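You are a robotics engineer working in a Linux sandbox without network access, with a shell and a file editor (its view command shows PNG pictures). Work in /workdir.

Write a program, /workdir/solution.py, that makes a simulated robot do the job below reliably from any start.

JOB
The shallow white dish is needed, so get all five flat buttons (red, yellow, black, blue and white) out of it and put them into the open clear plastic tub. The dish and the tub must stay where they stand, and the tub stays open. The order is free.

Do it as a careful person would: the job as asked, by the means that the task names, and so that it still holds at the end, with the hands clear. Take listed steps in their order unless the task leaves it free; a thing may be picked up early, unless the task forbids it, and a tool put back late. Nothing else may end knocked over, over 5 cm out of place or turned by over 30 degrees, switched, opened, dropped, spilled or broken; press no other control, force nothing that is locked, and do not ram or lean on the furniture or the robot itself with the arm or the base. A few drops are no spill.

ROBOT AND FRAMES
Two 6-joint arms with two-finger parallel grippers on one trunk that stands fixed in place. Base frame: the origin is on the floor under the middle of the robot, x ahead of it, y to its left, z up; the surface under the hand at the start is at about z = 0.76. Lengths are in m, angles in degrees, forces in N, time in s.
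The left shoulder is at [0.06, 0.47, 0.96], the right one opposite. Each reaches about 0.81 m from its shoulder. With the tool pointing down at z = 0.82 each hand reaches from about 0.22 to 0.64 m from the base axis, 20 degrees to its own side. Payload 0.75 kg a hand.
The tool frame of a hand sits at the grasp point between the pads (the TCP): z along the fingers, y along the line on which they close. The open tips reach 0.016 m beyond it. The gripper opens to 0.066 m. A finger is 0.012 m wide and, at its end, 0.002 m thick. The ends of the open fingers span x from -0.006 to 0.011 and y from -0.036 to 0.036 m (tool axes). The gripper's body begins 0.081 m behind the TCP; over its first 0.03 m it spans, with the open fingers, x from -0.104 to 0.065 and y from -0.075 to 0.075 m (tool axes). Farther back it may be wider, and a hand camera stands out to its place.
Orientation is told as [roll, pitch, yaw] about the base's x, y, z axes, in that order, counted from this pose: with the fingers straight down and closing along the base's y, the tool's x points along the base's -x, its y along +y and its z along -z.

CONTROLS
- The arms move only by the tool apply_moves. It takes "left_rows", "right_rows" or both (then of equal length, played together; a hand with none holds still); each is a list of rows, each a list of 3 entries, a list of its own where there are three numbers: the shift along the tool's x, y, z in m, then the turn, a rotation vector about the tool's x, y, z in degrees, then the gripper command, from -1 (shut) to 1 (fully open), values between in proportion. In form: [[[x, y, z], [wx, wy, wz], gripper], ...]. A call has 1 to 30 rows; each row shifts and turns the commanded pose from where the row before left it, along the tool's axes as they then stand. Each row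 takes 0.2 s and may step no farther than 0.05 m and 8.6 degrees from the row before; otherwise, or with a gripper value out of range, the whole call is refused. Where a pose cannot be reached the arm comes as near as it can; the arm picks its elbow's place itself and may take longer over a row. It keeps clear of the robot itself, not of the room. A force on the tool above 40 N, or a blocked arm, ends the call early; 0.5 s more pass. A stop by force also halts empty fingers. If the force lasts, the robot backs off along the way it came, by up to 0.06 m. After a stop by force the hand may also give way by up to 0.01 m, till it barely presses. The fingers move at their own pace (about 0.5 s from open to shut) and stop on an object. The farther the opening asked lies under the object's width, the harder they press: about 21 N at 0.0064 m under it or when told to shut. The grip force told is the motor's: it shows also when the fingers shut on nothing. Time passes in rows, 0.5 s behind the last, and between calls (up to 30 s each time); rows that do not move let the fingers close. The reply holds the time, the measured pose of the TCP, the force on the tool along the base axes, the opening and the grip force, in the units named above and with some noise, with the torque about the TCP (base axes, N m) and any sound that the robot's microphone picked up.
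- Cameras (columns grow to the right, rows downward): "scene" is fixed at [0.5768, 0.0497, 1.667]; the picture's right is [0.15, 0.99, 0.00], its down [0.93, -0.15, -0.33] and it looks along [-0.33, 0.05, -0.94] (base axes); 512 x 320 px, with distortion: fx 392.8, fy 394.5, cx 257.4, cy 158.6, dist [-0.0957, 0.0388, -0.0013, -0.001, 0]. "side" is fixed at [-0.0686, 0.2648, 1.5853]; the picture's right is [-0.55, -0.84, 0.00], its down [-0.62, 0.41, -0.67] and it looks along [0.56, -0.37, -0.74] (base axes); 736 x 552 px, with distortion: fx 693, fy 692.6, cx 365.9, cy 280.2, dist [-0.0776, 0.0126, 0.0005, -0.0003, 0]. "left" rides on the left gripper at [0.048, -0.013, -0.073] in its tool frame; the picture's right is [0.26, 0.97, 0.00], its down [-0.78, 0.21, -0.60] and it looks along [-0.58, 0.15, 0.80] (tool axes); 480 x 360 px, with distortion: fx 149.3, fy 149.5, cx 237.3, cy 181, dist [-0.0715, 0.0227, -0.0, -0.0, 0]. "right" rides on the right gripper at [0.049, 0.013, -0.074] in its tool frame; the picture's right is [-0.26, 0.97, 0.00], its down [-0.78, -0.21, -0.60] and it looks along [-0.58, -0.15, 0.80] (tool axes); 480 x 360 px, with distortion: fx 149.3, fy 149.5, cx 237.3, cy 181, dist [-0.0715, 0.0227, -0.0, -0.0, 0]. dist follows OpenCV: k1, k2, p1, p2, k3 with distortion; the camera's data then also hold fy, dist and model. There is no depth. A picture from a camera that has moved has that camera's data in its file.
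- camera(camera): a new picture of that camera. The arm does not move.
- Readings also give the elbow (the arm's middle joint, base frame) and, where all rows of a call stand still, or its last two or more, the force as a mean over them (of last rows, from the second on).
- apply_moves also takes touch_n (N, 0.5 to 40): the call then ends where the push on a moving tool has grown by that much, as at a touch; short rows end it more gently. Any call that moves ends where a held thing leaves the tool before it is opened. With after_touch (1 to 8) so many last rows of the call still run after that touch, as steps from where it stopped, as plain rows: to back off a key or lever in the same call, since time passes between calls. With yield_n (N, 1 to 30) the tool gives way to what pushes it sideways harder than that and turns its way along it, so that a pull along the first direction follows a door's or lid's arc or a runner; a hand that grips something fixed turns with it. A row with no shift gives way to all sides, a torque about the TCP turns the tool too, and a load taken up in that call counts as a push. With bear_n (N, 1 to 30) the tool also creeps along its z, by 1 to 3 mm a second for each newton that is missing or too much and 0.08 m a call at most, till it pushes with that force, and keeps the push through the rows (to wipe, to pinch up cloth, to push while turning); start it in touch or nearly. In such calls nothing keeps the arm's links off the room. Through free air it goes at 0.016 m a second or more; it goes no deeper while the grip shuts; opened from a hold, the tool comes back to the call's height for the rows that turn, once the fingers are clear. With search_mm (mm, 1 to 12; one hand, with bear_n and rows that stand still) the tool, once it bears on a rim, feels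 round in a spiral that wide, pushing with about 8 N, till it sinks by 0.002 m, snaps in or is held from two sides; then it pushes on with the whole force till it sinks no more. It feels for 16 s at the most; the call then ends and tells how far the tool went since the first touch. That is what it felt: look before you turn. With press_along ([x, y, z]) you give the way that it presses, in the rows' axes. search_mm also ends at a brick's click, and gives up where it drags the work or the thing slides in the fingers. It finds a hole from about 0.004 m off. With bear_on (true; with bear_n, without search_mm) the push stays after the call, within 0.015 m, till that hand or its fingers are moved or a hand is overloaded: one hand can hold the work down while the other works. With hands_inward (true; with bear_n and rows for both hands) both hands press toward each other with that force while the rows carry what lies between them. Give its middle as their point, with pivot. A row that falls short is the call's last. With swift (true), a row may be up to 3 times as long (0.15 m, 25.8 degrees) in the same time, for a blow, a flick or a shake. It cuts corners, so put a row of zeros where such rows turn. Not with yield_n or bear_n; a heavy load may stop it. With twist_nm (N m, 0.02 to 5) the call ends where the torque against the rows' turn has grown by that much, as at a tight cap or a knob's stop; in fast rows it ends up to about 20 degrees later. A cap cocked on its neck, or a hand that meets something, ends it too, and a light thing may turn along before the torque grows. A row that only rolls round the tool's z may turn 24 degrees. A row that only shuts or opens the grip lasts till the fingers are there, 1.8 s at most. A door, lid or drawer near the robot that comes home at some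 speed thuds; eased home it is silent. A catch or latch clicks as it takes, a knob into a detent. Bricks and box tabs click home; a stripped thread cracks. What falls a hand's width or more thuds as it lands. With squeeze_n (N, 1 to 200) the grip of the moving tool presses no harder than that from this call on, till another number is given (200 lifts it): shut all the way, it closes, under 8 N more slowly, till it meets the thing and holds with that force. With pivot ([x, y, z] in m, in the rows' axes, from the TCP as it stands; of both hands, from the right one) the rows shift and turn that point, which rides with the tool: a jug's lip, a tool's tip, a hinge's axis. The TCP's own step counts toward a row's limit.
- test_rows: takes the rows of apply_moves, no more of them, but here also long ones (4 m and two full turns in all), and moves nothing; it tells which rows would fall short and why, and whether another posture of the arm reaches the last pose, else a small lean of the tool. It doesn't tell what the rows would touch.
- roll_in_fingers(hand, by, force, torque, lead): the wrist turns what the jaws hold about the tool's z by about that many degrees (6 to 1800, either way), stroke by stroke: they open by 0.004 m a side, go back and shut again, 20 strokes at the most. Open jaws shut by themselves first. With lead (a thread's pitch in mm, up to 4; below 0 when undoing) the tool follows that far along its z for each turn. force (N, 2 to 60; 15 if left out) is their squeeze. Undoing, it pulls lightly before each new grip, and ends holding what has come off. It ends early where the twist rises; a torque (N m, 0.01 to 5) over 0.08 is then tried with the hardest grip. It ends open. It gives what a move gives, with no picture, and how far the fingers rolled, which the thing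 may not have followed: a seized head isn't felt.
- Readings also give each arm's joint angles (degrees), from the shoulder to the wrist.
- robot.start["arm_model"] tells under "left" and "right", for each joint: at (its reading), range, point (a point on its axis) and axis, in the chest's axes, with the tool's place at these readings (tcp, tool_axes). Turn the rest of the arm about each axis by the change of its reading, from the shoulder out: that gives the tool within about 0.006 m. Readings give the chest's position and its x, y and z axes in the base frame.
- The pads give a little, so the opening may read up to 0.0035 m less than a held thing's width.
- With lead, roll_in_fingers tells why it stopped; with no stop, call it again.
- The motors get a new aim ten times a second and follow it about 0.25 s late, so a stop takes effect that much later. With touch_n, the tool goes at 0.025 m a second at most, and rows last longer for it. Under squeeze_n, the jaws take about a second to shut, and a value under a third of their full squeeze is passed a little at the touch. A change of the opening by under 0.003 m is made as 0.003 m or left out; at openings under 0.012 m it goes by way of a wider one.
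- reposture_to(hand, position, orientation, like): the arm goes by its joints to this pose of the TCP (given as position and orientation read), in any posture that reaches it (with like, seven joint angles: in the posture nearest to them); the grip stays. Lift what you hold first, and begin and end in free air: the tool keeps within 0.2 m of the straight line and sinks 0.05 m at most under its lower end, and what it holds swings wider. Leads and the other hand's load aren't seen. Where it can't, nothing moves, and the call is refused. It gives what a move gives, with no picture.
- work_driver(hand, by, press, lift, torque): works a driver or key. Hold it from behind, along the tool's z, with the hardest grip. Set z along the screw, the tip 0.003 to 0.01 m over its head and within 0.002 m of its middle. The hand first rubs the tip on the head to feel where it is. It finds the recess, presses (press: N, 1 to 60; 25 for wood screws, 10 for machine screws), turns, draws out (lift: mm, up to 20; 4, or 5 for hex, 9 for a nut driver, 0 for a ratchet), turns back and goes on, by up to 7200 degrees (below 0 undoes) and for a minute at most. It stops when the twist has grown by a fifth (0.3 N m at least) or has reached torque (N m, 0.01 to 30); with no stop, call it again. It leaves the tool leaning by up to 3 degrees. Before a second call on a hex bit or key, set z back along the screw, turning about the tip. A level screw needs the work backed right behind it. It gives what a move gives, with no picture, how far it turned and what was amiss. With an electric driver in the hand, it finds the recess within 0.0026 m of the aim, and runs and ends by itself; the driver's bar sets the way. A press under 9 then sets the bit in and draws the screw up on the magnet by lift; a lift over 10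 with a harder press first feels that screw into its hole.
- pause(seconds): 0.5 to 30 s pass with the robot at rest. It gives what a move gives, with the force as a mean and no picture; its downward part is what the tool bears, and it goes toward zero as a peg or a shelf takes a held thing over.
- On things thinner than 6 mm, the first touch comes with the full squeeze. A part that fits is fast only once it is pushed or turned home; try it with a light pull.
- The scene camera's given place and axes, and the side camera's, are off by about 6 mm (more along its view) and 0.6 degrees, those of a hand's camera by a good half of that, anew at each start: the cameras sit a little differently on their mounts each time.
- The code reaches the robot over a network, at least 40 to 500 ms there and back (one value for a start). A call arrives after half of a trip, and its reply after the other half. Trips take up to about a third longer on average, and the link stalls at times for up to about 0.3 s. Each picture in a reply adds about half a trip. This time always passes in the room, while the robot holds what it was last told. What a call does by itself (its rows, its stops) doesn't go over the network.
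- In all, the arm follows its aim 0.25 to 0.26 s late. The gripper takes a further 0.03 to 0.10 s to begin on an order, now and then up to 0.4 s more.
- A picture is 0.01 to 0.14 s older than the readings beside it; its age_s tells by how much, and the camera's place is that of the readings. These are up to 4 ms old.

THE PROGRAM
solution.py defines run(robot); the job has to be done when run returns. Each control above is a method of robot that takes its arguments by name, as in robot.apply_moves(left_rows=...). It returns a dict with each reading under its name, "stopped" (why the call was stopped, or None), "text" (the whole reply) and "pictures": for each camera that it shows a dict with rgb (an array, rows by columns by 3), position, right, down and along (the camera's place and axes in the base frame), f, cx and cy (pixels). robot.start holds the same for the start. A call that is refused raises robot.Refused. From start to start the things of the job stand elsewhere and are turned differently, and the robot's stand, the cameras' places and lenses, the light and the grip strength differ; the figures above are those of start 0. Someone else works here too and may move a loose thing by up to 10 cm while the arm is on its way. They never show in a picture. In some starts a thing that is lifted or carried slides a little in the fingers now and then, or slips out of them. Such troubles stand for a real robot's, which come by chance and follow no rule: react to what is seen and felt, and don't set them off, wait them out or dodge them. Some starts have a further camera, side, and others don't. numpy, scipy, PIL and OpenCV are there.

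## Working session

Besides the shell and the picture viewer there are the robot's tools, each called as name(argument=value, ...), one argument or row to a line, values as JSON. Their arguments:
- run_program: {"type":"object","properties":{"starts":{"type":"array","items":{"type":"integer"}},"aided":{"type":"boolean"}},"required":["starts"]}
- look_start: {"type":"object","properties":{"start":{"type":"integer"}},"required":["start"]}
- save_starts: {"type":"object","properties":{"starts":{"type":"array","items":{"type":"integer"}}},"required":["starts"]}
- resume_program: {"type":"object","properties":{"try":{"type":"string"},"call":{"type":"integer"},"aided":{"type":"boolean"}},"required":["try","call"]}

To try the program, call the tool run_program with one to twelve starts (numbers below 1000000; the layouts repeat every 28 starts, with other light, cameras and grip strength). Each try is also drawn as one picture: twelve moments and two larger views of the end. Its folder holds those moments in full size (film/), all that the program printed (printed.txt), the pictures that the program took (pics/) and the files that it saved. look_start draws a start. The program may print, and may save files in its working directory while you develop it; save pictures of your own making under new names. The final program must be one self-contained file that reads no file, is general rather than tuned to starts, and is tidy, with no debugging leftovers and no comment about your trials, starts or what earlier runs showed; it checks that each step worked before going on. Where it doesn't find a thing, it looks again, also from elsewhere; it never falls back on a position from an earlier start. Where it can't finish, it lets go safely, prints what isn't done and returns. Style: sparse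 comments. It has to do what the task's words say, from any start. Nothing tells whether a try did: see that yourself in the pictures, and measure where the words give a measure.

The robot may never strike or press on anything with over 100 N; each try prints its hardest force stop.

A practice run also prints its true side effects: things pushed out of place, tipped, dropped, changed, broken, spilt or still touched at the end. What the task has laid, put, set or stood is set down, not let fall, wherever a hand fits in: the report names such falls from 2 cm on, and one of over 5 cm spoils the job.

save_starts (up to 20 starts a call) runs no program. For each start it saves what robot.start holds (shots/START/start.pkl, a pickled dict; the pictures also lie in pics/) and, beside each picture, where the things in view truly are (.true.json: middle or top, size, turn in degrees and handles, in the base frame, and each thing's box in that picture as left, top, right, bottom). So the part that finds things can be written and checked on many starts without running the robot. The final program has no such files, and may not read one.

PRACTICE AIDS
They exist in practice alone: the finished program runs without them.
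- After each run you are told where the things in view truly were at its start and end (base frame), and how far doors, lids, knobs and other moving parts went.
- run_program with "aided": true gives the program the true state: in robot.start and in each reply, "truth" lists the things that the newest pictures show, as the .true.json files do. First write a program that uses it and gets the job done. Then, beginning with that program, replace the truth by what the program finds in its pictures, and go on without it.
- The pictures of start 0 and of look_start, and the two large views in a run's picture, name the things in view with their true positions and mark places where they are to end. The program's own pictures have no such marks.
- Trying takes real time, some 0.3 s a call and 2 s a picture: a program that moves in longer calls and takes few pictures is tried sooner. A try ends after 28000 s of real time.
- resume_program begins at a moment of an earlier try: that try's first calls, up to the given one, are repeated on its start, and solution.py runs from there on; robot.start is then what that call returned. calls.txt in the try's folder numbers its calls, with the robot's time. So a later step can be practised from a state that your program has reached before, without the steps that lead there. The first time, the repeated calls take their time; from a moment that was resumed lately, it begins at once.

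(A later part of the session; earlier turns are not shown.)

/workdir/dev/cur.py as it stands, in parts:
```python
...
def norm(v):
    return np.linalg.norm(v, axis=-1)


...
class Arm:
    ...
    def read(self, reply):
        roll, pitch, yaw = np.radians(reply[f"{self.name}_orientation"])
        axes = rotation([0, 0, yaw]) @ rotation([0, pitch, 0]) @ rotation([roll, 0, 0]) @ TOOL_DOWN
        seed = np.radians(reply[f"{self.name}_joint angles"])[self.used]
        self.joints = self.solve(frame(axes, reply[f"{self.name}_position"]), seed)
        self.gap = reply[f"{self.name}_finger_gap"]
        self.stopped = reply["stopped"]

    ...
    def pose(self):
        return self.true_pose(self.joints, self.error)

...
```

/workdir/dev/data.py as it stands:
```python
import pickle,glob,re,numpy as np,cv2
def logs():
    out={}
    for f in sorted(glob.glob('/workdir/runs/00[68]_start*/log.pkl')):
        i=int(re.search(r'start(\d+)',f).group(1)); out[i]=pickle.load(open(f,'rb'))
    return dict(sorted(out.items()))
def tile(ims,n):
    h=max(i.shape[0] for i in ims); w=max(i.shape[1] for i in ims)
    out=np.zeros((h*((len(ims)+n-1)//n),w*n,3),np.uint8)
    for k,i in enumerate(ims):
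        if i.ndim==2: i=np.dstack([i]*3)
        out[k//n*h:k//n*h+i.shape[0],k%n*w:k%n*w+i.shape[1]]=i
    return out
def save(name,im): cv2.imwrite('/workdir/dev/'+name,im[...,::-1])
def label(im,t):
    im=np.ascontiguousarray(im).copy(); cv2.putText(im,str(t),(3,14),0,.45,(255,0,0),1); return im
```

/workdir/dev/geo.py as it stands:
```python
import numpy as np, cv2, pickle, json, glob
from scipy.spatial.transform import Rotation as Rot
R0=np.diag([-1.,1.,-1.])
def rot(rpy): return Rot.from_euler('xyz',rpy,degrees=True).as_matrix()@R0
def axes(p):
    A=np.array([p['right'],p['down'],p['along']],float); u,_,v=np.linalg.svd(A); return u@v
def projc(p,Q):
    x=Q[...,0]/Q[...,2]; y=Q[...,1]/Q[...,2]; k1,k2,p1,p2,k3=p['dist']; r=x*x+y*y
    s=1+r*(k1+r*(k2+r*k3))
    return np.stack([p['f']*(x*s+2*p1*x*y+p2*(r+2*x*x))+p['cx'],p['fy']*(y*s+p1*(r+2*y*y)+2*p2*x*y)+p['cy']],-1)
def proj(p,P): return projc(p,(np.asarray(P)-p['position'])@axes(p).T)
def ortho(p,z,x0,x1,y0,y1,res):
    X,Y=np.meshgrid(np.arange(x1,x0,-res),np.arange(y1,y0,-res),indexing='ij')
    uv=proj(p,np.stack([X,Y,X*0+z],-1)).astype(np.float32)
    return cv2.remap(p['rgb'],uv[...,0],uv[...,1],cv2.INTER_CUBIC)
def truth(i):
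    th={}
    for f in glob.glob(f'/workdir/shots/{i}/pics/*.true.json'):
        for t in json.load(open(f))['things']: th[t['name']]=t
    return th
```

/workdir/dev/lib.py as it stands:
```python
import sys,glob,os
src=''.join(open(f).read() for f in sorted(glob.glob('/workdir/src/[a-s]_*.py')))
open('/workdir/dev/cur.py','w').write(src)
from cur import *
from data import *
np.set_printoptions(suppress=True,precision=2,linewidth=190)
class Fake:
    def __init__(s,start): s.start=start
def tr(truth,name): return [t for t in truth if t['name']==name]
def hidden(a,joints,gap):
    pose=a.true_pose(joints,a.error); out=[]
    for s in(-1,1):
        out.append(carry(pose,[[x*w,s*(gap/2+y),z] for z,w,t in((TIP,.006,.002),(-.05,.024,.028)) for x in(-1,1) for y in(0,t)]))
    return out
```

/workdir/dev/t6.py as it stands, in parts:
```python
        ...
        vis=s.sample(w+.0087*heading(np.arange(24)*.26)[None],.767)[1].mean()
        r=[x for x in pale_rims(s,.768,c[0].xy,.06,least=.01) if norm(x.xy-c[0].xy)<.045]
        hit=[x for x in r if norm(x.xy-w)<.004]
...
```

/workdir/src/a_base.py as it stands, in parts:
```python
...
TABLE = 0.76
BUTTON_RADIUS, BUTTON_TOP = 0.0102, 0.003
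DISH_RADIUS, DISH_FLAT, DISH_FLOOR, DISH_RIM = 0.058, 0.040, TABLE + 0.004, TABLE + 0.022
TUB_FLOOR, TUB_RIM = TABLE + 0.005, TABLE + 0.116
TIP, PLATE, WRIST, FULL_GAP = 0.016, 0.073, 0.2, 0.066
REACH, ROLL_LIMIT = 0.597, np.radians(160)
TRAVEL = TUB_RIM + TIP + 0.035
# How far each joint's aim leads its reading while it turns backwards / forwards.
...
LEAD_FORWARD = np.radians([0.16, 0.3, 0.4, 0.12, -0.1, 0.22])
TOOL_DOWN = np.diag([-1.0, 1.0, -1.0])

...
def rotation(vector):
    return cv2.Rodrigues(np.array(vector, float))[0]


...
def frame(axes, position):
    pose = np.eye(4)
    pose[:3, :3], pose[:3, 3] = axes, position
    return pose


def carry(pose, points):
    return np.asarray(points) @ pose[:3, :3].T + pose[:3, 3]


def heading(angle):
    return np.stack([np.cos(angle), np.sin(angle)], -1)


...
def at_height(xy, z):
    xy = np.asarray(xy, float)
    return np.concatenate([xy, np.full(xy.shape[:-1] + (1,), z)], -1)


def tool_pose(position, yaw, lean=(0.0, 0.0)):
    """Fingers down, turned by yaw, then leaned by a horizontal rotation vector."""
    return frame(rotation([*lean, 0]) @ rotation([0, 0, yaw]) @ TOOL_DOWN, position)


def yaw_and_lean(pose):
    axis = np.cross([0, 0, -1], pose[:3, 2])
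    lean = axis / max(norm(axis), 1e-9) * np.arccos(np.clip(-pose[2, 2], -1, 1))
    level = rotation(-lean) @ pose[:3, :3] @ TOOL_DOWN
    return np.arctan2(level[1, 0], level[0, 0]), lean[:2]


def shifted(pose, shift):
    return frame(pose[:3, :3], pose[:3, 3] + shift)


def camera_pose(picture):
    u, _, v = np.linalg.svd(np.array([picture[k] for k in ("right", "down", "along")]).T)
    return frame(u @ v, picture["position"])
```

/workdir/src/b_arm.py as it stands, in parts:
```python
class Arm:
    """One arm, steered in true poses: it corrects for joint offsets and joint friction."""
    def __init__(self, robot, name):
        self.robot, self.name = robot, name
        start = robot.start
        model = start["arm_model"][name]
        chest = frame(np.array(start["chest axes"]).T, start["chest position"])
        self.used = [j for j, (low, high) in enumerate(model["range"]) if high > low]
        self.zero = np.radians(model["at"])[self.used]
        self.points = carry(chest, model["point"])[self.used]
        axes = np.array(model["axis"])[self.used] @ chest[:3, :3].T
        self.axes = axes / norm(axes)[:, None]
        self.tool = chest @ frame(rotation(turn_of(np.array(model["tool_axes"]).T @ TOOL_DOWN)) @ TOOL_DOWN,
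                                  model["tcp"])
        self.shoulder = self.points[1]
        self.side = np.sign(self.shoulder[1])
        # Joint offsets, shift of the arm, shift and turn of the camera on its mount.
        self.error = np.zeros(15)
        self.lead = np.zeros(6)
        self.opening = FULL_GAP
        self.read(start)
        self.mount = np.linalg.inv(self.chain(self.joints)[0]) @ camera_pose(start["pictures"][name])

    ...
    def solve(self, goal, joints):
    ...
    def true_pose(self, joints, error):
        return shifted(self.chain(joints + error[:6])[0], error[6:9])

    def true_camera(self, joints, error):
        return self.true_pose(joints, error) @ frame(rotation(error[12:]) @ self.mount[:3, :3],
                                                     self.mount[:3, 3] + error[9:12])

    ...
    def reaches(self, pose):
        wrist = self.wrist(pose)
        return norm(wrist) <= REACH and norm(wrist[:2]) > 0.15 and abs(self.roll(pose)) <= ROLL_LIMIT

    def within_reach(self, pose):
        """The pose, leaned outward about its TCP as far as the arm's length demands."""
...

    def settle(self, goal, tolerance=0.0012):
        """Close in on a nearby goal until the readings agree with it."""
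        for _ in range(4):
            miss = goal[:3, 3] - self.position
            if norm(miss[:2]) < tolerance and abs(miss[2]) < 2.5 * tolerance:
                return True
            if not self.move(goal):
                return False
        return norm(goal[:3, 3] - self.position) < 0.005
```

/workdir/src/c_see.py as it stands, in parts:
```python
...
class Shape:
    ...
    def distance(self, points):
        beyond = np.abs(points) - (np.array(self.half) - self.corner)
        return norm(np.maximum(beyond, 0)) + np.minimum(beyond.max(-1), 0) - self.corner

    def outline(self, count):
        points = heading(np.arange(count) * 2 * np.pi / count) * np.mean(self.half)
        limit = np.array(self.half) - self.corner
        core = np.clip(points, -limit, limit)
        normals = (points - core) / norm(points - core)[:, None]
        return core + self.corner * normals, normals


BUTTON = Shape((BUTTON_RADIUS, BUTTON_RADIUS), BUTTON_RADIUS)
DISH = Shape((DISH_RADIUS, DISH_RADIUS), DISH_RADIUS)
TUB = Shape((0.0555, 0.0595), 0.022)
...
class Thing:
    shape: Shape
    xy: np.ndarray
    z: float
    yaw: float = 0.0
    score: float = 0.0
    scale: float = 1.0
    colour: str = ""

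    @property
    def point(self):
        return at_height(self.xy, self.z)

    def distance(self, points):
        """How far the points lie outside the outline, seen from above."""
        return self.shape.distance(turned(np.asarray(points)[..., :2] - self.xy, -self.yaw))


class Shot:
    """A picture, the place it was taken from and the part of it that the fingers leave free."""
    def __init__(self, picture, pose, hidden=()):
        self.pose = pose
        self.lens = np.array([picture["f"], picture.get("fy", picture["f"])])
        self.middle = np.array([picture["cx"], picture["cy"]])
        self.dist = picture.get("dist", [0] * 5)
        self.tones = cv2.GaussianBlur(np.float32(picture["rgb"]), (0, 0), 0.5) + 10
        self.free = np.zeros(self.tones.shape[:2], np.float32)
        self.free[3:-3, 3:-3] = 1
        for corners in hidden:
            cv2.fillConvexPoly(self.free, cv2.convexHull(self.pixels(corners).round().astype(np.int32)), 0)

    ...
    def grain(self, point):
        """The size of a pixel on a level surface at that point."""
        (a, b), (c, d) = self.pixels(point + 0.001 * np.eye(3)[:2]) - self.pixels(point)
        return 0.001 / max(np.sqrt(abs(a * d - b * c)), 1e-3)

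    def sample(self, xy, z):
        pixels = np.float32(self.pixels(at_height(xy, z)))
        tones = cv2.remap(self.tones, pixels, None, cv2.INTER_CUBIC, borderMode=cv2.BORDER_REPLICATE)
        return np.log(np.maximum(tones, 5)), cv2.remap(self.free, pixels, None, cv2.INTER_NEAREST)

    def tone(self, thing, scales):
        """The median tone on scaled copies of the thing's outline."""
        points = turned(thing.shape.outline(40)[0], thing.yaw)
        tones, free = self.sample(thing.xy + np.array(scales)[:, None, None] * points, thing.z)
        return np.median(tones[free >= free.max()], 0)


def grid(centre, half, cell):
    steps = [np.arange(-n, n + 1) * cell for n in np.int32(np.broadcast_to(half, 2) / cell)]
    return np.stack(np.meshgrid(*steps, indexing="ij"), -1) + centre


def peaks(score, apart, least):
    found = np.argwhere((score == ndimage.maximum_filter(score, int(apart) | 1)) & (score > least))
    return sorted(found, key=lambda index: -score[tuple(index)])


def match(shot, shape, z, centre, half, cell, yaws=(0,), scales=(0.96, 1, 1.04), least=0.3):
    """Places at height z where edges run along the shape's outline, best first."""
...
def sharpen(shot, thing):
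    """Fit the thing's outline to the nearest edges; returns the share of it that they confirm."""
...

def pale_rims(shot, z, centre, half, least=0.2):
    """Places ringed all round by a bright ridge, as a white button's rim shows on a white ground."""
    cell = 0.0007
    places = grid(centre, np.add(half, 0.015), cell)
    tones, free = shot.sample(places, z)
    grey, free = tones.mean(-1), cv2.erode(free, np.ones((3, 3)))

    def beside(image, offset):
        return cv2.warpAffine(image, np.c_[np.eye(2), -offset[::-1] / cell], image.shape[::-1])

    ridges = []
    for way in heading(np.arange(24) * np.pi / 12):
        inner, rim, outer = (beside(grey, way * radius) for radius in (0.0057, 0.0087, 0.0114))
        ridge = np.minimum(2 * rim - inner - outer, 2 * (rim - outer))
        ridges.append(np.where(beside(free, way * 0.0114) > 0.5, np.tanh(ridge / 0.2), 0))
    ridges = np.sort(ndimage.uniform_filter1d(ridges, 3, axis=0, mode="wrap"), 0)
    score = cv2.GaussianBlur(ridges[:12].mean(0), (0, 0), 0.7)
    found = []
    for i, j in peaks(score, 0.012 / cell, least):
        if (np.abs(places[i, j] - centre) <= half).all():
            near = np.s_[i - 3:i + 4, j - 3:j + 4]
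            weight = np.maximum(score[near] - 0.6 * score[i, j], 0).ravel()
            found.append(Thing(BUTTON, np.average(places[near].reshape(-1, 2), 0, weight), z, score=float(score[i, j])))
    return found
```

```bash
cd /workdir; python - <<'E'
s=open('src/c_see.py').read()
s=s[:s.index('\n\ndef pale_rims')]
s+='''

def pale_rims(shot, z, centre, half, others, least=0.2):
    """Places ringed by a bright ridge, as a white button's rim shows on a white ground."""
    cell = 0.0007
    places = grid(centre, np.add(half, 0.016), cell)
    tones, free = shot.sample(places, z)
    grey, free = tones.mean(-1), cv2.erode(free, np.ones((5, 5)))
    for other in others:
        free[other.distance(places) < 0.002] = 0
    around = cv2.GaussianBlur(grey * free, (0, 0), 2.5) / (cv2.GaussianBlur(free, (0, 0), 2.5) + 1e-6)
    detail = free * np.tanh((grey - around) / 0.06)
    radius = norm(grid(0, 0.013, cell))
    ring = lambda middle: np.exp(-((radius - middle) / 0.0014) ** 2)
    ridge = ring(0.0088) - 0.6 * ring(0.0111) - 0.35 * ring(0.0064)
    band = np.float32((radius > 0.005) & (radius < 0.0125))
    energy = cv2.filter2D(detail ** 2 + 0.15 ** 2, -1, band)
    score = cv2.filter2D(detail, -1, ridge) / np.sqrt(energy * (ridge ** 2).sum())
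    found = []
    for i, j in peaks(score, 0.012 / cell, least):
        if (np.abs(places[i, j] - centre) <= half).all():
            near = np.s_[i - 3:i + 4, j - 3:j + 4]
            weight = np.maximum(score[near] - 0.6 * score[i, j], 0).ravel()
            found.append(Thing(BUTTON, np.average(places[near].reshape(-1, 2), 0, weight), z, score=float(score[i, j])))
    return found
'''
open('src/c_see.py','w').write(s)
E
cd dev; sed -i 's/,.06,least=.01/,.06,b,least=.01/' t6.py; python t6.py; echo 'print(np.percentile(W[W[:,3]<1.25,1:3],[0,10,50,90,100],axis=0))' >> t6.py; python t6.py | tail -5
```

```text
[0.49 0.52 0.54 0.55 0.56 0.56 0.6  0.61 0.61 0.61 0.64 0.64 0.66 0.66 0.67 0.67 0.68 0.69 0.69 0.7  0.71 0.72 0.72 0.72 0.74 0.74 0.74 0.75 0.75 0.75 0.76 0.76 0.77 0.77 0.78 0.82]
[0.22 0.3  0.51 0.52 0.54 0.54 0.58 0.59 0.6  0.61 0.62 0.63 0.64 0.64 0.64 0.65 0.66 0.66 0.67 0.67 0.67 0.68 0.68 0.69 0.69 0.7  0.7  0.7  0.7  0.7  0.71 0.71 0.71 0.71 0.72 0.72 0.73
 0.73 0.73 0.74 0.74 0.74 0.75 0.75 0.75 0.75 0.75 0.75 0.76 0.76 0.76 0.76 0.76 0.77 0.77 0.77 0.78 0.82 0.83]
[[ 0.38  0.36  0.36  0.36  0.35  0.35  0.35  0.35  0.34  0.34  0.33  0.33]
 [44.14 38.24 33.73 37.33  4.84 33.7  40.32 41.49  2.4  38.77  3.94 28.97]
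 [ 8.   13.   19.    6.    8.   19.   13.    3.    2.    6.    3.    2.  ]
 [17.    7.    7.    7.   16.    8.    8.    9.    8.    8.    8.    7.  ]]
[[-1.51 -0.87]
 [-1.21 -0.69]
 [-0.6  -0.26]
 [-0.    0.3 ]
 [ 0.3   0.55]]
```

```bash
cd /workdir; python - <<'E'
s=open('src/c_see.py').read()
s=s[:s.index('\n\ndef pale_rims')]
s=s.replace('''        self.free = np.zeros(self.tones.shape[:2], np.float32)''','''        hues = np.log(self.tones[::4, ::4].reshape(-1, 3))
        hues -= hues.mean(1, keepdims=True)
        self.cast = np.median(hues[norm(hues) <= np.percentile(norm(hues), 50)], 0)
        self.free = np.zeros(self.tones.shape[:2], np.float32)''')
s=s.replace('''        return np.median(tones[free >= free.max()], 0)
''','''        return np.median(tones[free >= free.max()], 0) - self.cast

    def shows(self, thing):
        return self.sample(thing.xy + thing.shape.outline(24)[0][None], thing.z)[1].mean()
''')
s=s.replace('''    colour: str = ""
''','''    colour: str = ""
    sighting: tuple = ()
''')
s+='''

def pale_rims(shot, z, centre, half, others):
    """Places ringed by a bright ridge, as a white button's rim shows on a white ground."""
    cell = 0.0007
    places = grid(centre, np.add(half, 0.016), cell)
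    tones, free = shot.sample(places, z)
    grey, free = tones.mean(-1), cv2.erode(free, np.ones((5, 5)))
    for other in others:
        free[other.distance(places) < 0.002] = 0
    around = cv2.GaussianBlur(grey * free, (0, 0), 2.5) / (cv2.GaussianBlur(free, (0, 0), 2.5) + 1e-6)
    detail = free * np.tanh((grey - around) / 0.06)
    radius = norm(grid(0, 0.013, cell))
    inner, rim, outer = (np.exp(-((radius - ring) / 0.0014) ** 2) for ring in (0.0064, 0.0088, 0.0111))
    ridge = rim - 0.6 * outer - 0.35 * inner
    energy = cv2.filter2D(detail ** 2 + 0.15 ** 2, -1, np.float32((radius > 0.005) & (radius < 0.0125)))
    score = cv2.filter2D(detail, -1, ridge) / np.sqrt(energy * (ridge ** 2).sum())
    found = []
    for i, j in peaks(score, 0.012 / cell, 0.44):
        if norm(places[i, j] - centre) <= half:
            near = np.s_[i - 3:i + 4, j - 3:j + 4]
            weight = np.maximum(score[near] - 0.6 * score[i, j], 0).ravel()
            middle = np.average(places[near].reshape(-1, 2), 0, weight)
            found.append(Thing(BUTTON, middle, z, score=float(score[i, j]), colour="white"))
    return found


def find_dish(shot, centre, half):
    for dish in match(shot, DISH, DISH_RIM, centre, half, 0.002, least=0.7)[:3]:
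        confirmed, inside = sharpen(shot, dish), shot.tone(dish, (0.7, 0.8, 0.9))
        if confirmed > 0.55 and np.ptp(inside) < 0.3 and inside.mean() > shot.tone(dish, (1.1, 1.2)).mean() + 0.1:
            return dish
    return None


def find_tub(shot, centre, half, dish):
    found = []
    for tub in match(shot, TUB, TUB_RIM, centre, half, 0.002, np.radians(np.arange(0, 180, 5)), (1,), 0.5)[:5]:
        confirmed = sharpen(shot, tub)
        tub.score *= confirmed / max(shot.shows(tub), 0.7)
        red, _, blue = shot.tone(tub, (0.5, 0.7, 0.85))
        if tub.score > 0.5 and abs(tub.scale - 1) < 0.08 and blue > red and tub.distance(dish.xy) > 0.04:
            found.append(tub)
    return max(found, key=lambda tub: tub.score, default=None)


def ground(xy, dish):
    return DISH_FLOOR if dish.distance(xy) < -0.005 else TABLE


def colour_of(shot, button, on_white):
    red, green, blue = inside = shot.tone(button, (0.5, 0.7, 0.85))
    tints = {"red": (red - green) / 0.9 - max(green - blue, 0) / 2, "yellow": (green - blue) / 0.9, "blue": blue - red}
    if max(tints.values()) > 0.3:
        return max(tints, key=tints.get)
    lighter = inside.mean() - shot.tone(button, (1.25, 1.4)).mean()
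    return "white" if lighter > (-0.25 if on_white else 0.15) else "black"


def find_buttons(shot, centre, half, dish):
    """The best candidate for each colour, at the height of what it lies on."""
    z, found = DISH_FLOOR + BUTTON_HEIGHT / 2, []
    cell = float(np.clip(0.7 * shot.grain(at_height(centre, z)), 0.001, 0.0014))
    for button in match(shot, BUTTON, z, centre, half, cell, scales=(0.92, 1, 1.08), least=0.66)[:12]:
        in_dish = ground(button.xy, dish) > TABLE
        if sharpen(shot, button) > 0.7 and 0.82 < button.scale < 1.18:
            button.colour = colour_of(shot, button, in_dish)
            if button.colour != "white" or (not in_dish and button.score > 0.75):
                found.append(button)
    if norm(dish.xy - centre) < np.max(half) + DISH_RADIUS:
        found += pale_rims(shot, DISH_FLOOR + BUTTON_HEIGHT, dish.xy, DISH_FLAT + 0.002, found)
    for button in found:
        z = ground(button.xy, dish) + button.z - DISH_FLOOR
        button.xy, button.z = on_level(shot.pose[:3, 3], button.point - shot.pose[:3, 3], z), z
    return {button.colour: button for button in sorted(found, key=lambda button: button.score)}


def bare_table(shot, places, dish):
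    """For each place of a grid, how far the plain surface that the dish stands on runs on round it."""
    cell = norm(places[1, 0] - places[0, 0])
    tones, free = shot.sample(places, TABLE)
    slope = norm(np.concatenate(np.gradient(cv2.GaussianBlur(tones, (0, 0), 1.2), axis=(0, 1)), -1))
    round_dish = np.abs(dish.distance(places) - 0.04) < 0.025
    limit = max(3.5 * np.percentile(slope[round_dish], 35), 0.02)
    room = ndimage.distance_transform_edt((slope < limit) & (free > 0)) * cell
    labels, _ = ndimage.label(room > 0.012)
    return room * (labels == np.bincount(labels[round_dish & (labels > 0)], minlength=1).argmax()) * (labels > 0)
'''
open('src/c_see.py','w').write(s)
s=open('src/a_base.py').read()
s=s.replace("BUTTON_RADIUS, BUTTON_TOP = 0.0102, 0.003","BUTTON_RADIUS, BUTTON_HEIGHT = 0.0102, 0.004").replace("0.058, 0.040,","0.058, 0.042,")
s=s.replace('def tool_pose(','''def on_level(origin, ray, z):
    return origin[..., :2] + ray[..., :2] * ((z - origin[..., 2]) / ray[..., 2])[..., None]


def tool_pose(''')
open('src/a_base.py','w').write(s)
E
cd dev; cat > t7.py <<'E'
from lib import *
import geo
L=logs(); ims=[]
G=grid(np.array([.36,.05]),(.22,.27),.002)
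S=[(i,d['log'][0]['pic']) for i,d in L.items()]+[(i,pickle.load(open(f'../shots/{i}/start.pkl','rb'))['pictures']['scene']) for i in (4,11,12,14,15,16,17,20,22,23,24,25,26,27,28,29,30,31,32,33,34)]
for i,p in S:
    s=Shot(p,camera_pose(p)); T=geo.truth(i); dish=find_dish(s,np.array([.4,0]),(.25,.42))
    if dish is None: print(i,'no dish'); continue
    tub=find_tub(s,np.array([.4,0]),(.25,.42),dish); b=find_buttons(s,dish.xy,.06,dish)
    print(i,'tub',None if tub is None else (round(tub.score,2),np.round((tub.xy-T['plastic tub']['centre'][:2])*1000).tolist()),''.join(sorted(c[:2] for c in b)),end='; ')
    room=bare_table(s,G,dish); im=np.clip(np.exp(s.sample(G,TABLE)[0])*1.2,0,255).astype(np.uint8); im[room>.025,1]+=40; im[(room>0)&(room<=.025),0]+=30
    ims.append(label(im[::-1,::-1],i))
save('v.png',tile(ims[:30],6))
E
python t7.py
```

```text
0 tub (np.float32(0.76), [16.0, 12.0]) blblreye; 1 tub (np.float32(0.81), [3.0, 1.0]) blblrewhye; 2 tub (np.float32(0.84), [-5.0, 8.0]) blblrewhye; 3 tub (np.float32(0.83), [-1.0, -9.0]) blblreye; 5 tub (np.float32(0.78), [2.0, 5.0]) blblreye; 6 tub (np.float32(0.76), [-3.0, -1.0]) blblye; 7 tub (np.float32(0.87), [4.0, -1.0]) blblrewhye; 8 tub (np.float32(0.82), [9.0, -4.0]) blblrewhye; 9 tub (np.float32(0.65), [-1.0, 5.0]) blblreye; 10 tub (np.float32(0.83), [4.0, 0.0]) blblrewhye; 13 tub (np.float32(0.65), [-13.0, -5.0]) blblreye; 18 tub (np.float32(0.77), [4.0, 2.0]) blblreye; 19 tub (np.float32(0.78), [-6.0, -3.0]) blblreye; 21 tub (np.float32(0.68), [-3.0, -3.0]) blblreye; 4 tub (np.float32(0.78), [2.0, -3.0]) blblreye; 11 tub (np.float32(0.83), [-2.0, -5.0]) blblrewhye; 12 tub (np.float32(0.66), [2.0, -1.0]) blblreye; 14 tub (np.float32(0.83), [6.0, -7.0]) blblreye; 15 tub None blblreye; 16 tub None blblreye; 17 tub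 (np.float32(0.59), [4.0, -1.0]) blblreye; 20 tub (np.float32(0.83), [4.0, 7.0]) blblreye; 22 tub None blblreye; 23 tub (np.float32(0.53), [-4.0, -7.0]) blblrewhye; 24 tub (np.float32(0.76), [-8.0, -8.0]) blblreye; 25 tub (np.float32(0.86), [2.0, 2.0]) blblrewhye; 26 tub None blblreye; 27 tub (np.float32(0.72), [8.0, -0.0]) blblreye; 28 tub (np.float32(0.73), [-3.0, -7.0]) blblrewhye; 29 tub None blblrewhye; 30 tub (np.float32(0.86), [2.0, -2.0]) blblreye; 31 tub (np.float32(0.54), [6.0, 4.0]) blblrewhye; 32 tub (np.float32(0.79), [-5.0, 3.0]) blwh; 33 tub (np.float32(0.55), [-5.0, -0.0]) blblrewhye; 34 tub (np.float32(0.72), [-2.0, 9.0]) blblrewhye; 
```

View /workdir/dev/v.png

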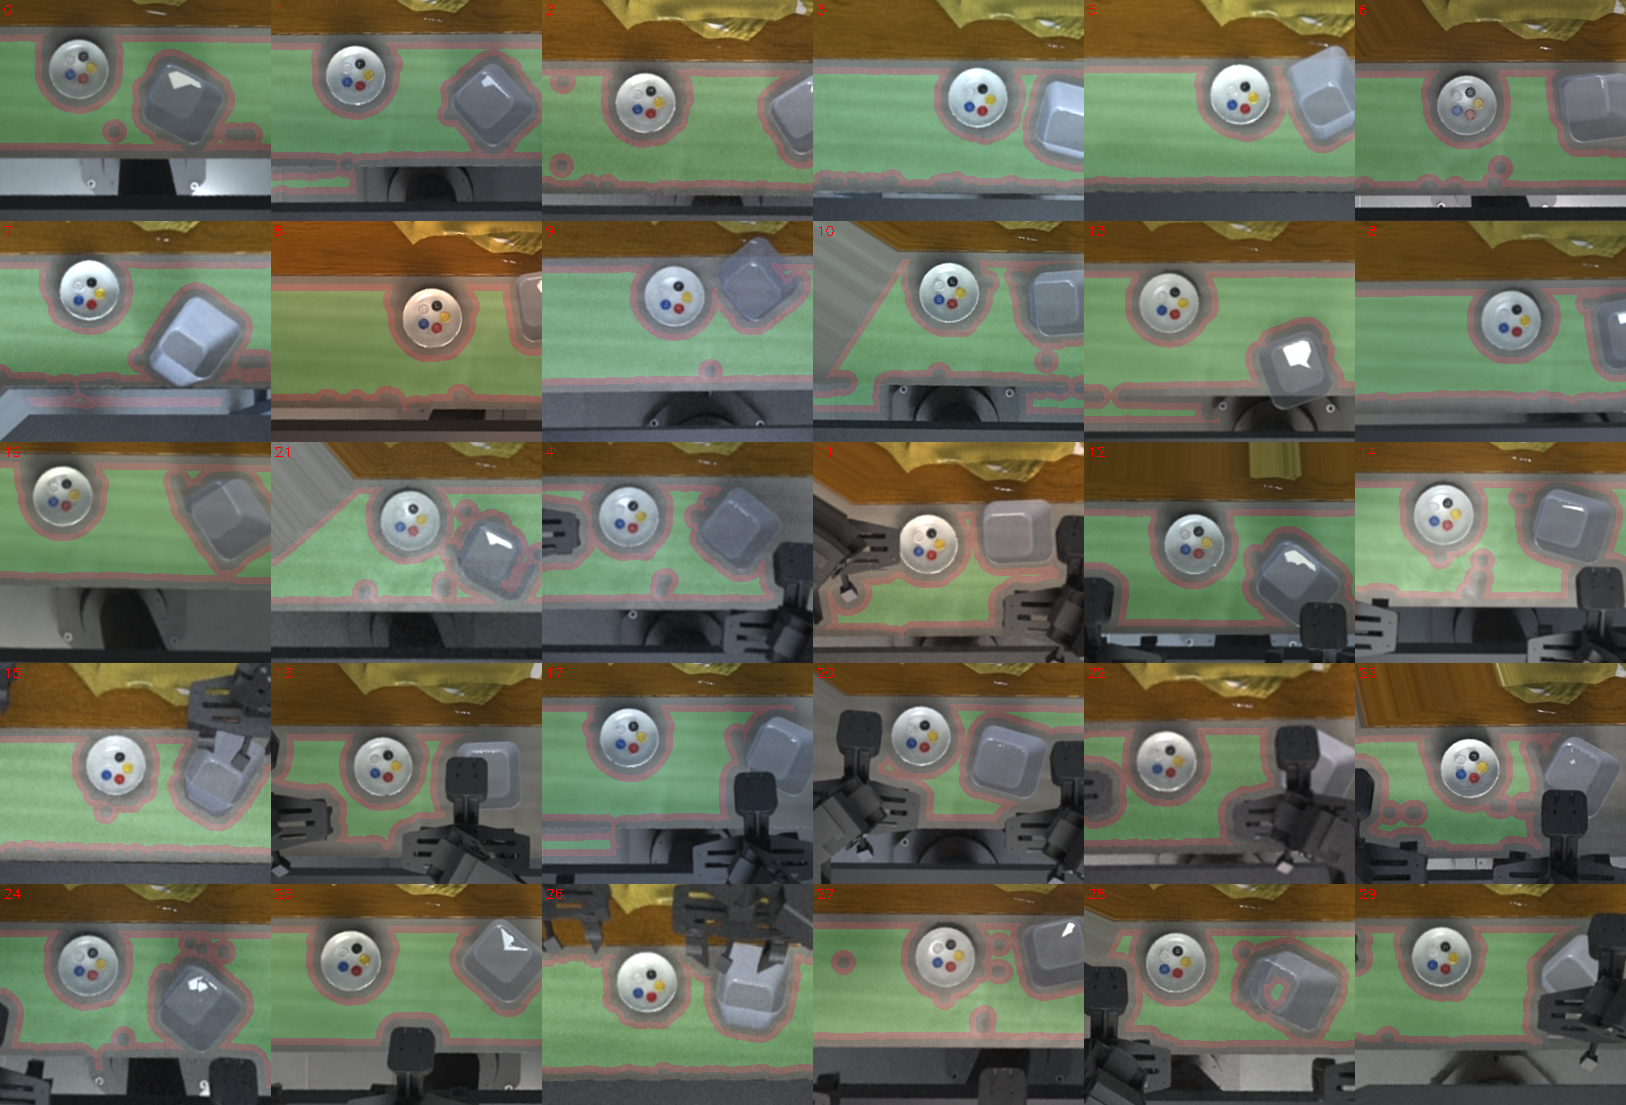

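```bash
cd /workdir; python - <<'E'
s=open('src/c_see.py').read()
s=s.replace('''    room = ndimage.distance_transform_edt((slope < limit) & (free > 0)) * cell
''','''    marks, _ = ndimage.label(slope > limit, np.ones((3, 3)))
    edges = (marks > 0) & (np.bincount(marks.ravel())[marks] * cell ** 2 > 0.009 ** 2)
    room = ndimage.distance_transform_edt(~edges & (free > 0)) * cell
''')
s=s.replace("tub.score *= confirmed / max(shot.shows(tub), 0.7)","tub.score *= confirmed / max(float(shot.shows(tub)), 0.7)")
open('src/c_see.py','w').write(s)
s=open('src/b_arm.py').read()
s=s.replace('''        self.lead = np.zeros(6)
''','''        self.matches, self.touches, self.calibrated = [], [], False
        self.lead = np.zeros(6)
''')
s=s[:s.index("\n    def settle(")]
s+='''
    def shot(self):
        picture = self.robot.camera(camera=self.name)["pictures"][self.name]
        self.joints = self.solve(camera_pose(picture) @ np.linalg.inv(self.mount), self.joints)
        return Shot(picture, self.true_camera(self.joints, self.error), carry(self.pose, fingers(self.gap)))

    def sight(self, shot, thing):
        thing.sighting = self, self.joints, carry(np.linalg.inv(shot.pose), thing.point)

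    def locate(self, thing, error):
        _, joints, ray = thing.sighting
        camera = self.true_camera(joints, error)
        return on_level(camera[:3, 3], camera[:3, :3] @ ray, thing.z)

    def calibrate(self):
        """Find the errors under which repeated sightings agree and touches lie on the ground."""
        pinned = self.error * np.isin(np.arange(15), (6, 7))

        def misses(weighed):
            error = pinned + weighed * ERROR_SPREAD
            apart = [(self.locate(a, error) - self.locate(b, error)) / 0.0007 for a, b in self.matches]
            above = [(carry(self.true_pose(joints, error), tips(gap))[:, 2].min() - z) / 0.001
                     for joints, gap, z in self.touches]
            seen = np.r_[np.ravel(apart), above]
            return np.r_[np.sign(seen) * np.sqrt(4 * np.log1p(seen ** 2 / 4)), weighed]

        self.error = pinned + least_squares(misses, (self.error - pinned) / ERROR_SPREAD, max_nfev=12).x * ERROR_SPREAD
'''
open('src/b_arm.py','w').write(s)
s=open('src/a_base.py').read()
s=s.replace("TOOL_DOWN = ","""# Joint offsets, shift of the arm, shift and turn of the camera on its mount.
ERROR_SPREAD = np.r_[np.radians([0.5, 0.5, 0.5, 2.5, 2.5, 2.5]), 1e-4, 1e-4, 0.004, [0.0035] * 3, np.radians([0.4] * 3)]
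TOOL_DOWN = """,1)
open('src/a_base.py','w').write(s)
s=open('src/b_arm.py').read()
s=s.replace("        # Joint offsets, shift of the arm, shift and turn of the camera on its mount.\n","")
open('src/b_arm.py','w').write(s)
E
git mv 2>/dev/null; mv src/b_arm.py src/d_arm.py; mv src/c_see.py src/b_see.py
cat > src/c_body.py <<'E'


def fingers(gap):
    """The corners of each finger, in the tool frame."""
    levels = ((TIP, 0.006, 0.002), (-0.05, 0.025, 0.028))
    return np.array([[[x * width, side * (gap / 2 + y), z] for z, width, thickness in levels
                      for x in (-1, 1) for y in (0, thickness)] for side in (-1, 1)])


def tips(gap):
    return np.array([[x, side * (gap / 2 + y), TIP]
                     for x in np.linspace(-0.006, 0.006, 5) for y in (0, 0.002) for side in (-1, 1)])


def shanks(gap):
    ends, roots = fingers(gap)[:, :4].reshape(-1, 3), fingers(gap)[:, 4:].reshape(-1, 3)
    return np.concatenate([ends + share * (roots - ends) for share in (0.15, 0.3, 0.5, 0.75, 1)])


def housing():
    """Points on the gripper's body and cameras."""
    boxes = (((-0.028, -0.075, -0.11), (0.028, 0.075, -0.073)), ((-0.04, -0.075, -0.13), (0.04, 0.075, -0.095)),
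             ((0.02, -0.027, -0.11), (0.065, 0.027, -0.066)), ((-0.104, -0.025, -0.135), (-0.03, 0.025, -0.088)))
    return np.array([[x, y, z] for low, high in boxes for x in np.linspace(low[0], high[0], 3)
                     for y in np.linspace(low[1], high[1], 5) for z in (low[2], high[2])])


def clear_of_tub(points, tub):
    """How far the points stay from the tub on a straight way down."""
    return np.maximum(tub.distance(points), points[..., 2] - TUB_RIM).min(-1)


def clear_of_dish(points, dish):
    outside = dish.distance(points)
    wall = (DISH_RADIUS - DISH_FLAT) * np.clip((DISH_RIM - points[..., 2]) / (DISH_RIM - DISH_FLOOR), 0.15, 1)
    return np.max([outside, -outside - wall, points[..., 2] - DISH_RIM], 0).min(-1)


def plan_grasp(arm, xy, dish, tub, others, steepest=45):
    """The pose and opening that leave the most room round a button at xy: (score, pose, opening) or None."""
    bearing, poses, costs = arm.bearing(xy), [], []
    for roll in np.radians(np.arange(-150, 151, 7.5)):
        for lean in np.radians(np.arange(-steepest, steepest + 1, 5)):
            axes = tool_pose([0, 0, 0], bearing + roll)[:3, :3] @ rotation([0, lean, 0])
            contact = np.array([-0.006 * np.sign(lean), 0, TIP])
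            position = np.r_[xy - (axes @ [-0.007 * lean, 0, TIP])[:2], ground(xy, dish) - (axes @ contact)[2]]
            pose = frame(axes, position)
            if arm.reaches(pose) and arm.reaches(shifted(pose, [0, 0, HOVER])):
                poses.append(pose)
                costs.append(0.8 * abs(lean) + 0.03 * roll ** 2)
    if not poses:
        return None
    poses, best = np.array(poses), None
    for opening in (0.028, 0.031, 0.036):
        ends, rest = (np.einsum("nij,pj->npi", poses[:, :3, :3], points) + poses[:, None, :3, 3]
                      for points in (tips(opening), np.vstack([shanks(opening), housing()])))
        room = [np.full(len(poses), (opening / 2 - BUTTON_RADIUS) / 0.006),
                clear_of_dish(ends, dish) / 0.003, clear_of_dish(rest, dish) / 0.004,
                clear_of_tub(np.hstack([ends, rest]), tub) / 0.02]
        room += [other.distance(ends).min(-1) / 0.006 for other in others]
        room = np.minimum(room, 1.3)
        scores = room.min(0) + 0.3 * room.mean(0) - costs - 10 * (room[3] < 0.3)
        if best is None or scores.max() > best[0]:
            best = scores.max(), poses[scores.argmax()], opening
    return best if best[0] > -3 else None


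def plan_release(arm, tub):
    """The pose that takes the fingers deepest into the tub, or None if the arm can't get far enough."""
    best = None
    for yaw in tub.yaw + np.arange(4) * np.pi / 2:
        pose = arm.within_reach(tool_pose(at_height(tub.xy, TUB_RIM + TIP), yaw))
        pose[:3, 3] = at_height(tub.xy + 0.03 * pose[:2, 2], 0)
        points = carry(pose, np.vstack([tips(FULL_GAP / 2), shanks(FULL_GAP / 2), housing()]))
        pose[2, 3] = TUB_RIM + RIM_GAP - points[tub.distance(points) > -0.008, 2].min()
        fall = pose[2, 3] - TIP - TUB_FLOOR
        cost = fall + 0.002 * arm.roll(pose) ** 2 - 0.002 * abs(np.cos(yaw - tub.yaw))
        if fall < 0.036 and abs(arm.roll(pose)) < ROLL_LIMIT and (best is None or cost < best[0]):
            best = cost, pose
    return best and best[1]
E
python - <<'E'
s=open('/workdir/src/a_base.py').read()
s=s.replace("TRAVEL = TUB_RIM + TIP + 0.035","TRAVEL, HOVER, RIM_GAP = TUB_RIM + TIP + 0.035, 0.045, 0.0")
open('/workdir/src/a_base.py','w').write(s)
E
cd dev; cat > t8.py <<'E'
from lib import *
import geo,time
ang=np.radians(-90+72*np.arange(5))
for i in range(28):
    st=pickle.load(open(f'../shots/{i}/start.pkl','rb')); A=[Arm(Fake(st),n) for n in('left','right')]; T=geo.truth(i)
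    if 'plastic tub' not in T: print(i,'?'); continue
    dish=Thing(DISH,np.array(T['button dish']['centre'][:2]),DISH_RIM); tub=Thing(TUB,np.array(T['plastic tub']['centre'][:2]),TUB_RIM,np.radians(T['plastic tub']['yaw']))
    msg=f"{i} {dish.xy} {tub.xy}"; t0=time.time()
    for a in A:
        B=[Thing(BUTTON,dish.xy+.0232*heading(x),.766) for x in ang]
        r=plan_release(a,tub); msg+=f" | {a.name[0]} fall "+('-' if r is None else f"{(r[2,3]-TIP-TUB_FLOOR)*1000:.0f}")
        while B:
            P=[plan_grasp(a,b.xy,dish,tub,[o for o in B if o is not b]) for b in B]
            k=int(np.argmax([-99 if p is None else p[0] for p in P]))
            if P[k] is None: msg+=' none'; break
            p=P[k]; msg+=f" {p[0]:.1f}/{np.degrees(norm(yaw_and_lean(p[1])[1])):.0f}/{p[2]*1000:.0f}"; B.pop(k)
    print(msg,f"{time.time()-t0:.0f}s")
E
python t8.py
```

```text
0 [0.43 0.15] [ 0.38 -0.04] | l fall 36 1.0/0/28 1.4/15/36 1.5/15/36 1.4/15/36 1.7/0/36 | r fall 29 -0.0/40/28 -0.3/45/28 -0.6/45/28 none 5s
1 [0.43 0.15] [ 0.38 -0.11] | l fall - 1.0/0/28 1.4/15/36 1.5/15/36 1.4/15/36 1.7/0/36 | r fall 29 0.1/35/28 0.5/35/28 -0.0/40/28 -0.3/45/31 none 5s
2 [0.38 0.1 ] [ 0.37 -0.21] | l fall - 1.0/0/28 1.5/15/36 1.4/15/36 1.4/15/36 1.7/0/36 | r fall 29 0.7/15/28 1.2/15/36 0.7/20/28 1.3/30/36 1.3/30/36 5s
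3 [0.38 0.  ] [ 0.32 -0.18] | l fall - 1.0/0/28 1.4/10/36 1.4/20/36 1.5/15/36 1.6/0/36 | r fall 29 1.0/0/28 1.5/15/36 1.4/15/36 1.4/15/36 1.7/0/36 6s
4 [0.43 0.15] [ 0.41 -0.05] | l fall - 1.0/0/28 1.4/15/36 1.5/15/36 1.4/15/36 1.7/0/36 | r fall 29 -0.0/40/28 -0.3/35/28 -0.3/45/28 -0.9/45/28 none 4s
5 [0.38 0.  ] [ 0.35 -0.17] | l fall - 1.0/0/28 1.3/5/36 1.3/25/36 1.4/15/36 1.7/0/36 | r fall 29 1.0/0/28 1.4/15/36 1.4/10/36 1.4/15/36 1.4/0/36 6s
6 [0.38 0.1 ] [ 0.39 -0.13] | l fall - 1.0/0/28 1.5/15/36 1.4/15/36 1.4/15/36 1.7/0/36 | r fall 29 0.7/15/28 1.2/15/36 0.7/20/28 1.3/30/36 1.3/30/36 5s
7 [0.43 0.15] [ 0.3  -0.03] | l fall 29 1.0/0/28 1.4/15/36 1.5/15/36 1.4/15/36 1.7/0/36 | r fall 29 0.0/35/28 0.4/35/28 -0.0/40/28 -0.3/45/31 none 4s
8 [0.38 0.  ] [ 0.41 -0.22] | l fall - 1.0/0/28 1.5/10/36 1.5/15/36 1.4/10/36 1.7/0/36 | r fall 29 1.0/0/28 1.5/15/36 1.4/15/36 1.4/15/36 1.7/0/36 6s
9 [0.43 0.05] [ 0.44 -0.1 ] | l fall - 0.9/0/28 1.1/40/36 1.3/25/36 1.3/25/36 1.5/10/36 | r fall 29 0.7/20/28 0.9/20/36 0.6/20/36 1.0/45/36 0.5/25/28 4s
10 [0.43 0.05] [ 0.41 -0.16] | l fall - 1.0/0/28 1.4/15/36 1.4/15/36 1.5/15/36 1.7/0/36 | r fall 29 0.7/15/28 1.2/10/36 0.7/20/28 1.4/20/36 1.3/25/36 4s
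11 [0.38 0.1 ] [ 0.4  -0.06] | l fall - 1.0/0/28 1.2/0/31 1.3/25/36 1.4/15/36 1.7/0/36 | r fall 29 0.6/25/28 0.4/25/36 0.6/35/36 0.3/30/36 0.0/40/28 5s
12 [0.38 0.1 ] [ 0.33 -0.09] | l fall 33 1.0/0/28 1.5/15/36 1.4/15/36 1.4/15/36 1.7/0/36 | r fall 29 0.7/15/28 0.9/15/36 0.7/20/28 1.3/30/36 1.2/25/36 5s
13 [0.43 0.15] [ 0.31 -0.1 ] | l fall - 1.0/0/28 1.4/15/36 1.4/15/36 1.4/15/36 1.7/0/36 | r fall 29 0.1/35/28 0.5/35/28 -0.0/40/28 -0.3/45/31 none 4s
14 [0.43 0.15] [ 0.42 -0.08] | l fall - 1.0/0/28 1.4/15/36 1.5/15/36 1.4/15/36 1.7/0/36 | r fall 29 0.1/35/28 0.4/35/28 -0.0/40/28 -0.3/45/31 none 4s
15 [0.38 0.1 ] [ 0.34 -0.1 ] | l fall - 1.0/0/28 1.5/15/36 1.4/15/36 1.4/15/36 1.7/0/36 | r fall 29 0.7/15/28 1.1/15/36 0.7/20/28 1.3/30/36 1.3/30/36 4s
16 [0.38 0.1 ] [ 0.37 -0.11] | l fall - 1.0/0/28 1.5/15/36 1.4/15/36 1.4/15/36 1.7/0/36 | r fall 29 0.7/15/28 1.2/15/36 0.7/20/28 1.3/30/36 1.3/30/36 4s
17 [0.43 0.15] [ 0.4  -0.14] | l fall - 1.0/0/28 1.4/15/36 1.5/15/36 1.4/15/36 1.7/0/36 | r fall 29 0.1/35/28 0.5/35/28 -0.0/40/28 -0.3/45/31 none 4s
18 [0.38 0.  ] [ 0.35 -0.24] | l fall - 1.0/0/28 1.5/10/36 1.5/15/36 1.4/10/36 1.7/0/36 | r fall 29 1.0/0/28 1.5/15/36 1.4/15/36 1.4/15/36 1.7/0/36 5s
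19 [0.48 0.2 ] [ 0.45 -0.1 ] | l fall - 1.0/0/28 1.4/15/36 1.4/15/36 1.4/15/36 1.7/0/36 | r fall 29 none 3s
20 [0.43 0.1 ] [ 0.38 -0.06] | l fall 36 1.0/0/28 1.4/5/36 1.3/25/36 1.4/15/36 1.7/0/36 | r fall 29 0.2/35/36 0.3/30/31 0.0/35/28 none 4s
21 [0.43 0.05] [ 0.36 -0.1 ] | l fall - 1.0/0/28 1.3/5/36 1.2/5/36 1.4/20/36 1.6/5/36 | r fall 29 0.7/20/28 1.0/15/31 0.9/15/31 0.5/25/31 none 4s
22 [0.38 0.15] [ 0.36 -0.13] | l fall - 1.0/0/28 1.5/10/36 1.5/15/36 1.5/15/36 1.7/0/36 | r fall 29 0.7/40/31 1.1/40/36 0.7/35/31 0.5/30/28 1.3/30/36 4s
23 [0.38 0.1 ] [ 0.37 -0.1 ] | l fall - 1.0/0/28 1.5/15/36 1.4/15/36 1.4/15/36 1.7/0/36 | r fall 29 0.7/15/28 1.0/15/36 0.7/20/28 1.3/30/36 1.3/30/36 4s
24 [0.43 0.15] [ 0.37 -0.06] | l fall 36 1.0/0/28 1.4/15/36 1.4/15/36 1.4/15/36 1.7/0/36 | r fall 29 0.0/35/28 -0.0/40/28 -0.3/45/28 none 4s
25 [0.43 0.15] [ 0.44 -0.14] | l fall - 1.0/0/28 1.4/15/36 1.5/15/36 1.4/15/36 1.7/0/36 | r fall 29 0.1/35/28 0.5/35/28 -0.0/40/28 -0.3/45/31 none 4s
26 [0.38 0.1 ] [ 0.34 -0.1 ] | l fall - 1.0/0/28 1.4/15/36 1.4/15/36 1.4/10/36 1.7/0/36 | r fall 29 0.7/15/28 1.1/15/36 0.7/20/28 1.3/30/36 1.3/30/36 5s
27 [0.43 0.05] [ 0.45 -0.17] | l fall - 1.0/0/28 1.4/15/36 1.4/15/36 1.5/15/36 1.7/0/36 | r fall 29 0.7/15/28 1.2/10/36 0.7/20/28 1.4/20/36 1.3/25/36 4s
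```

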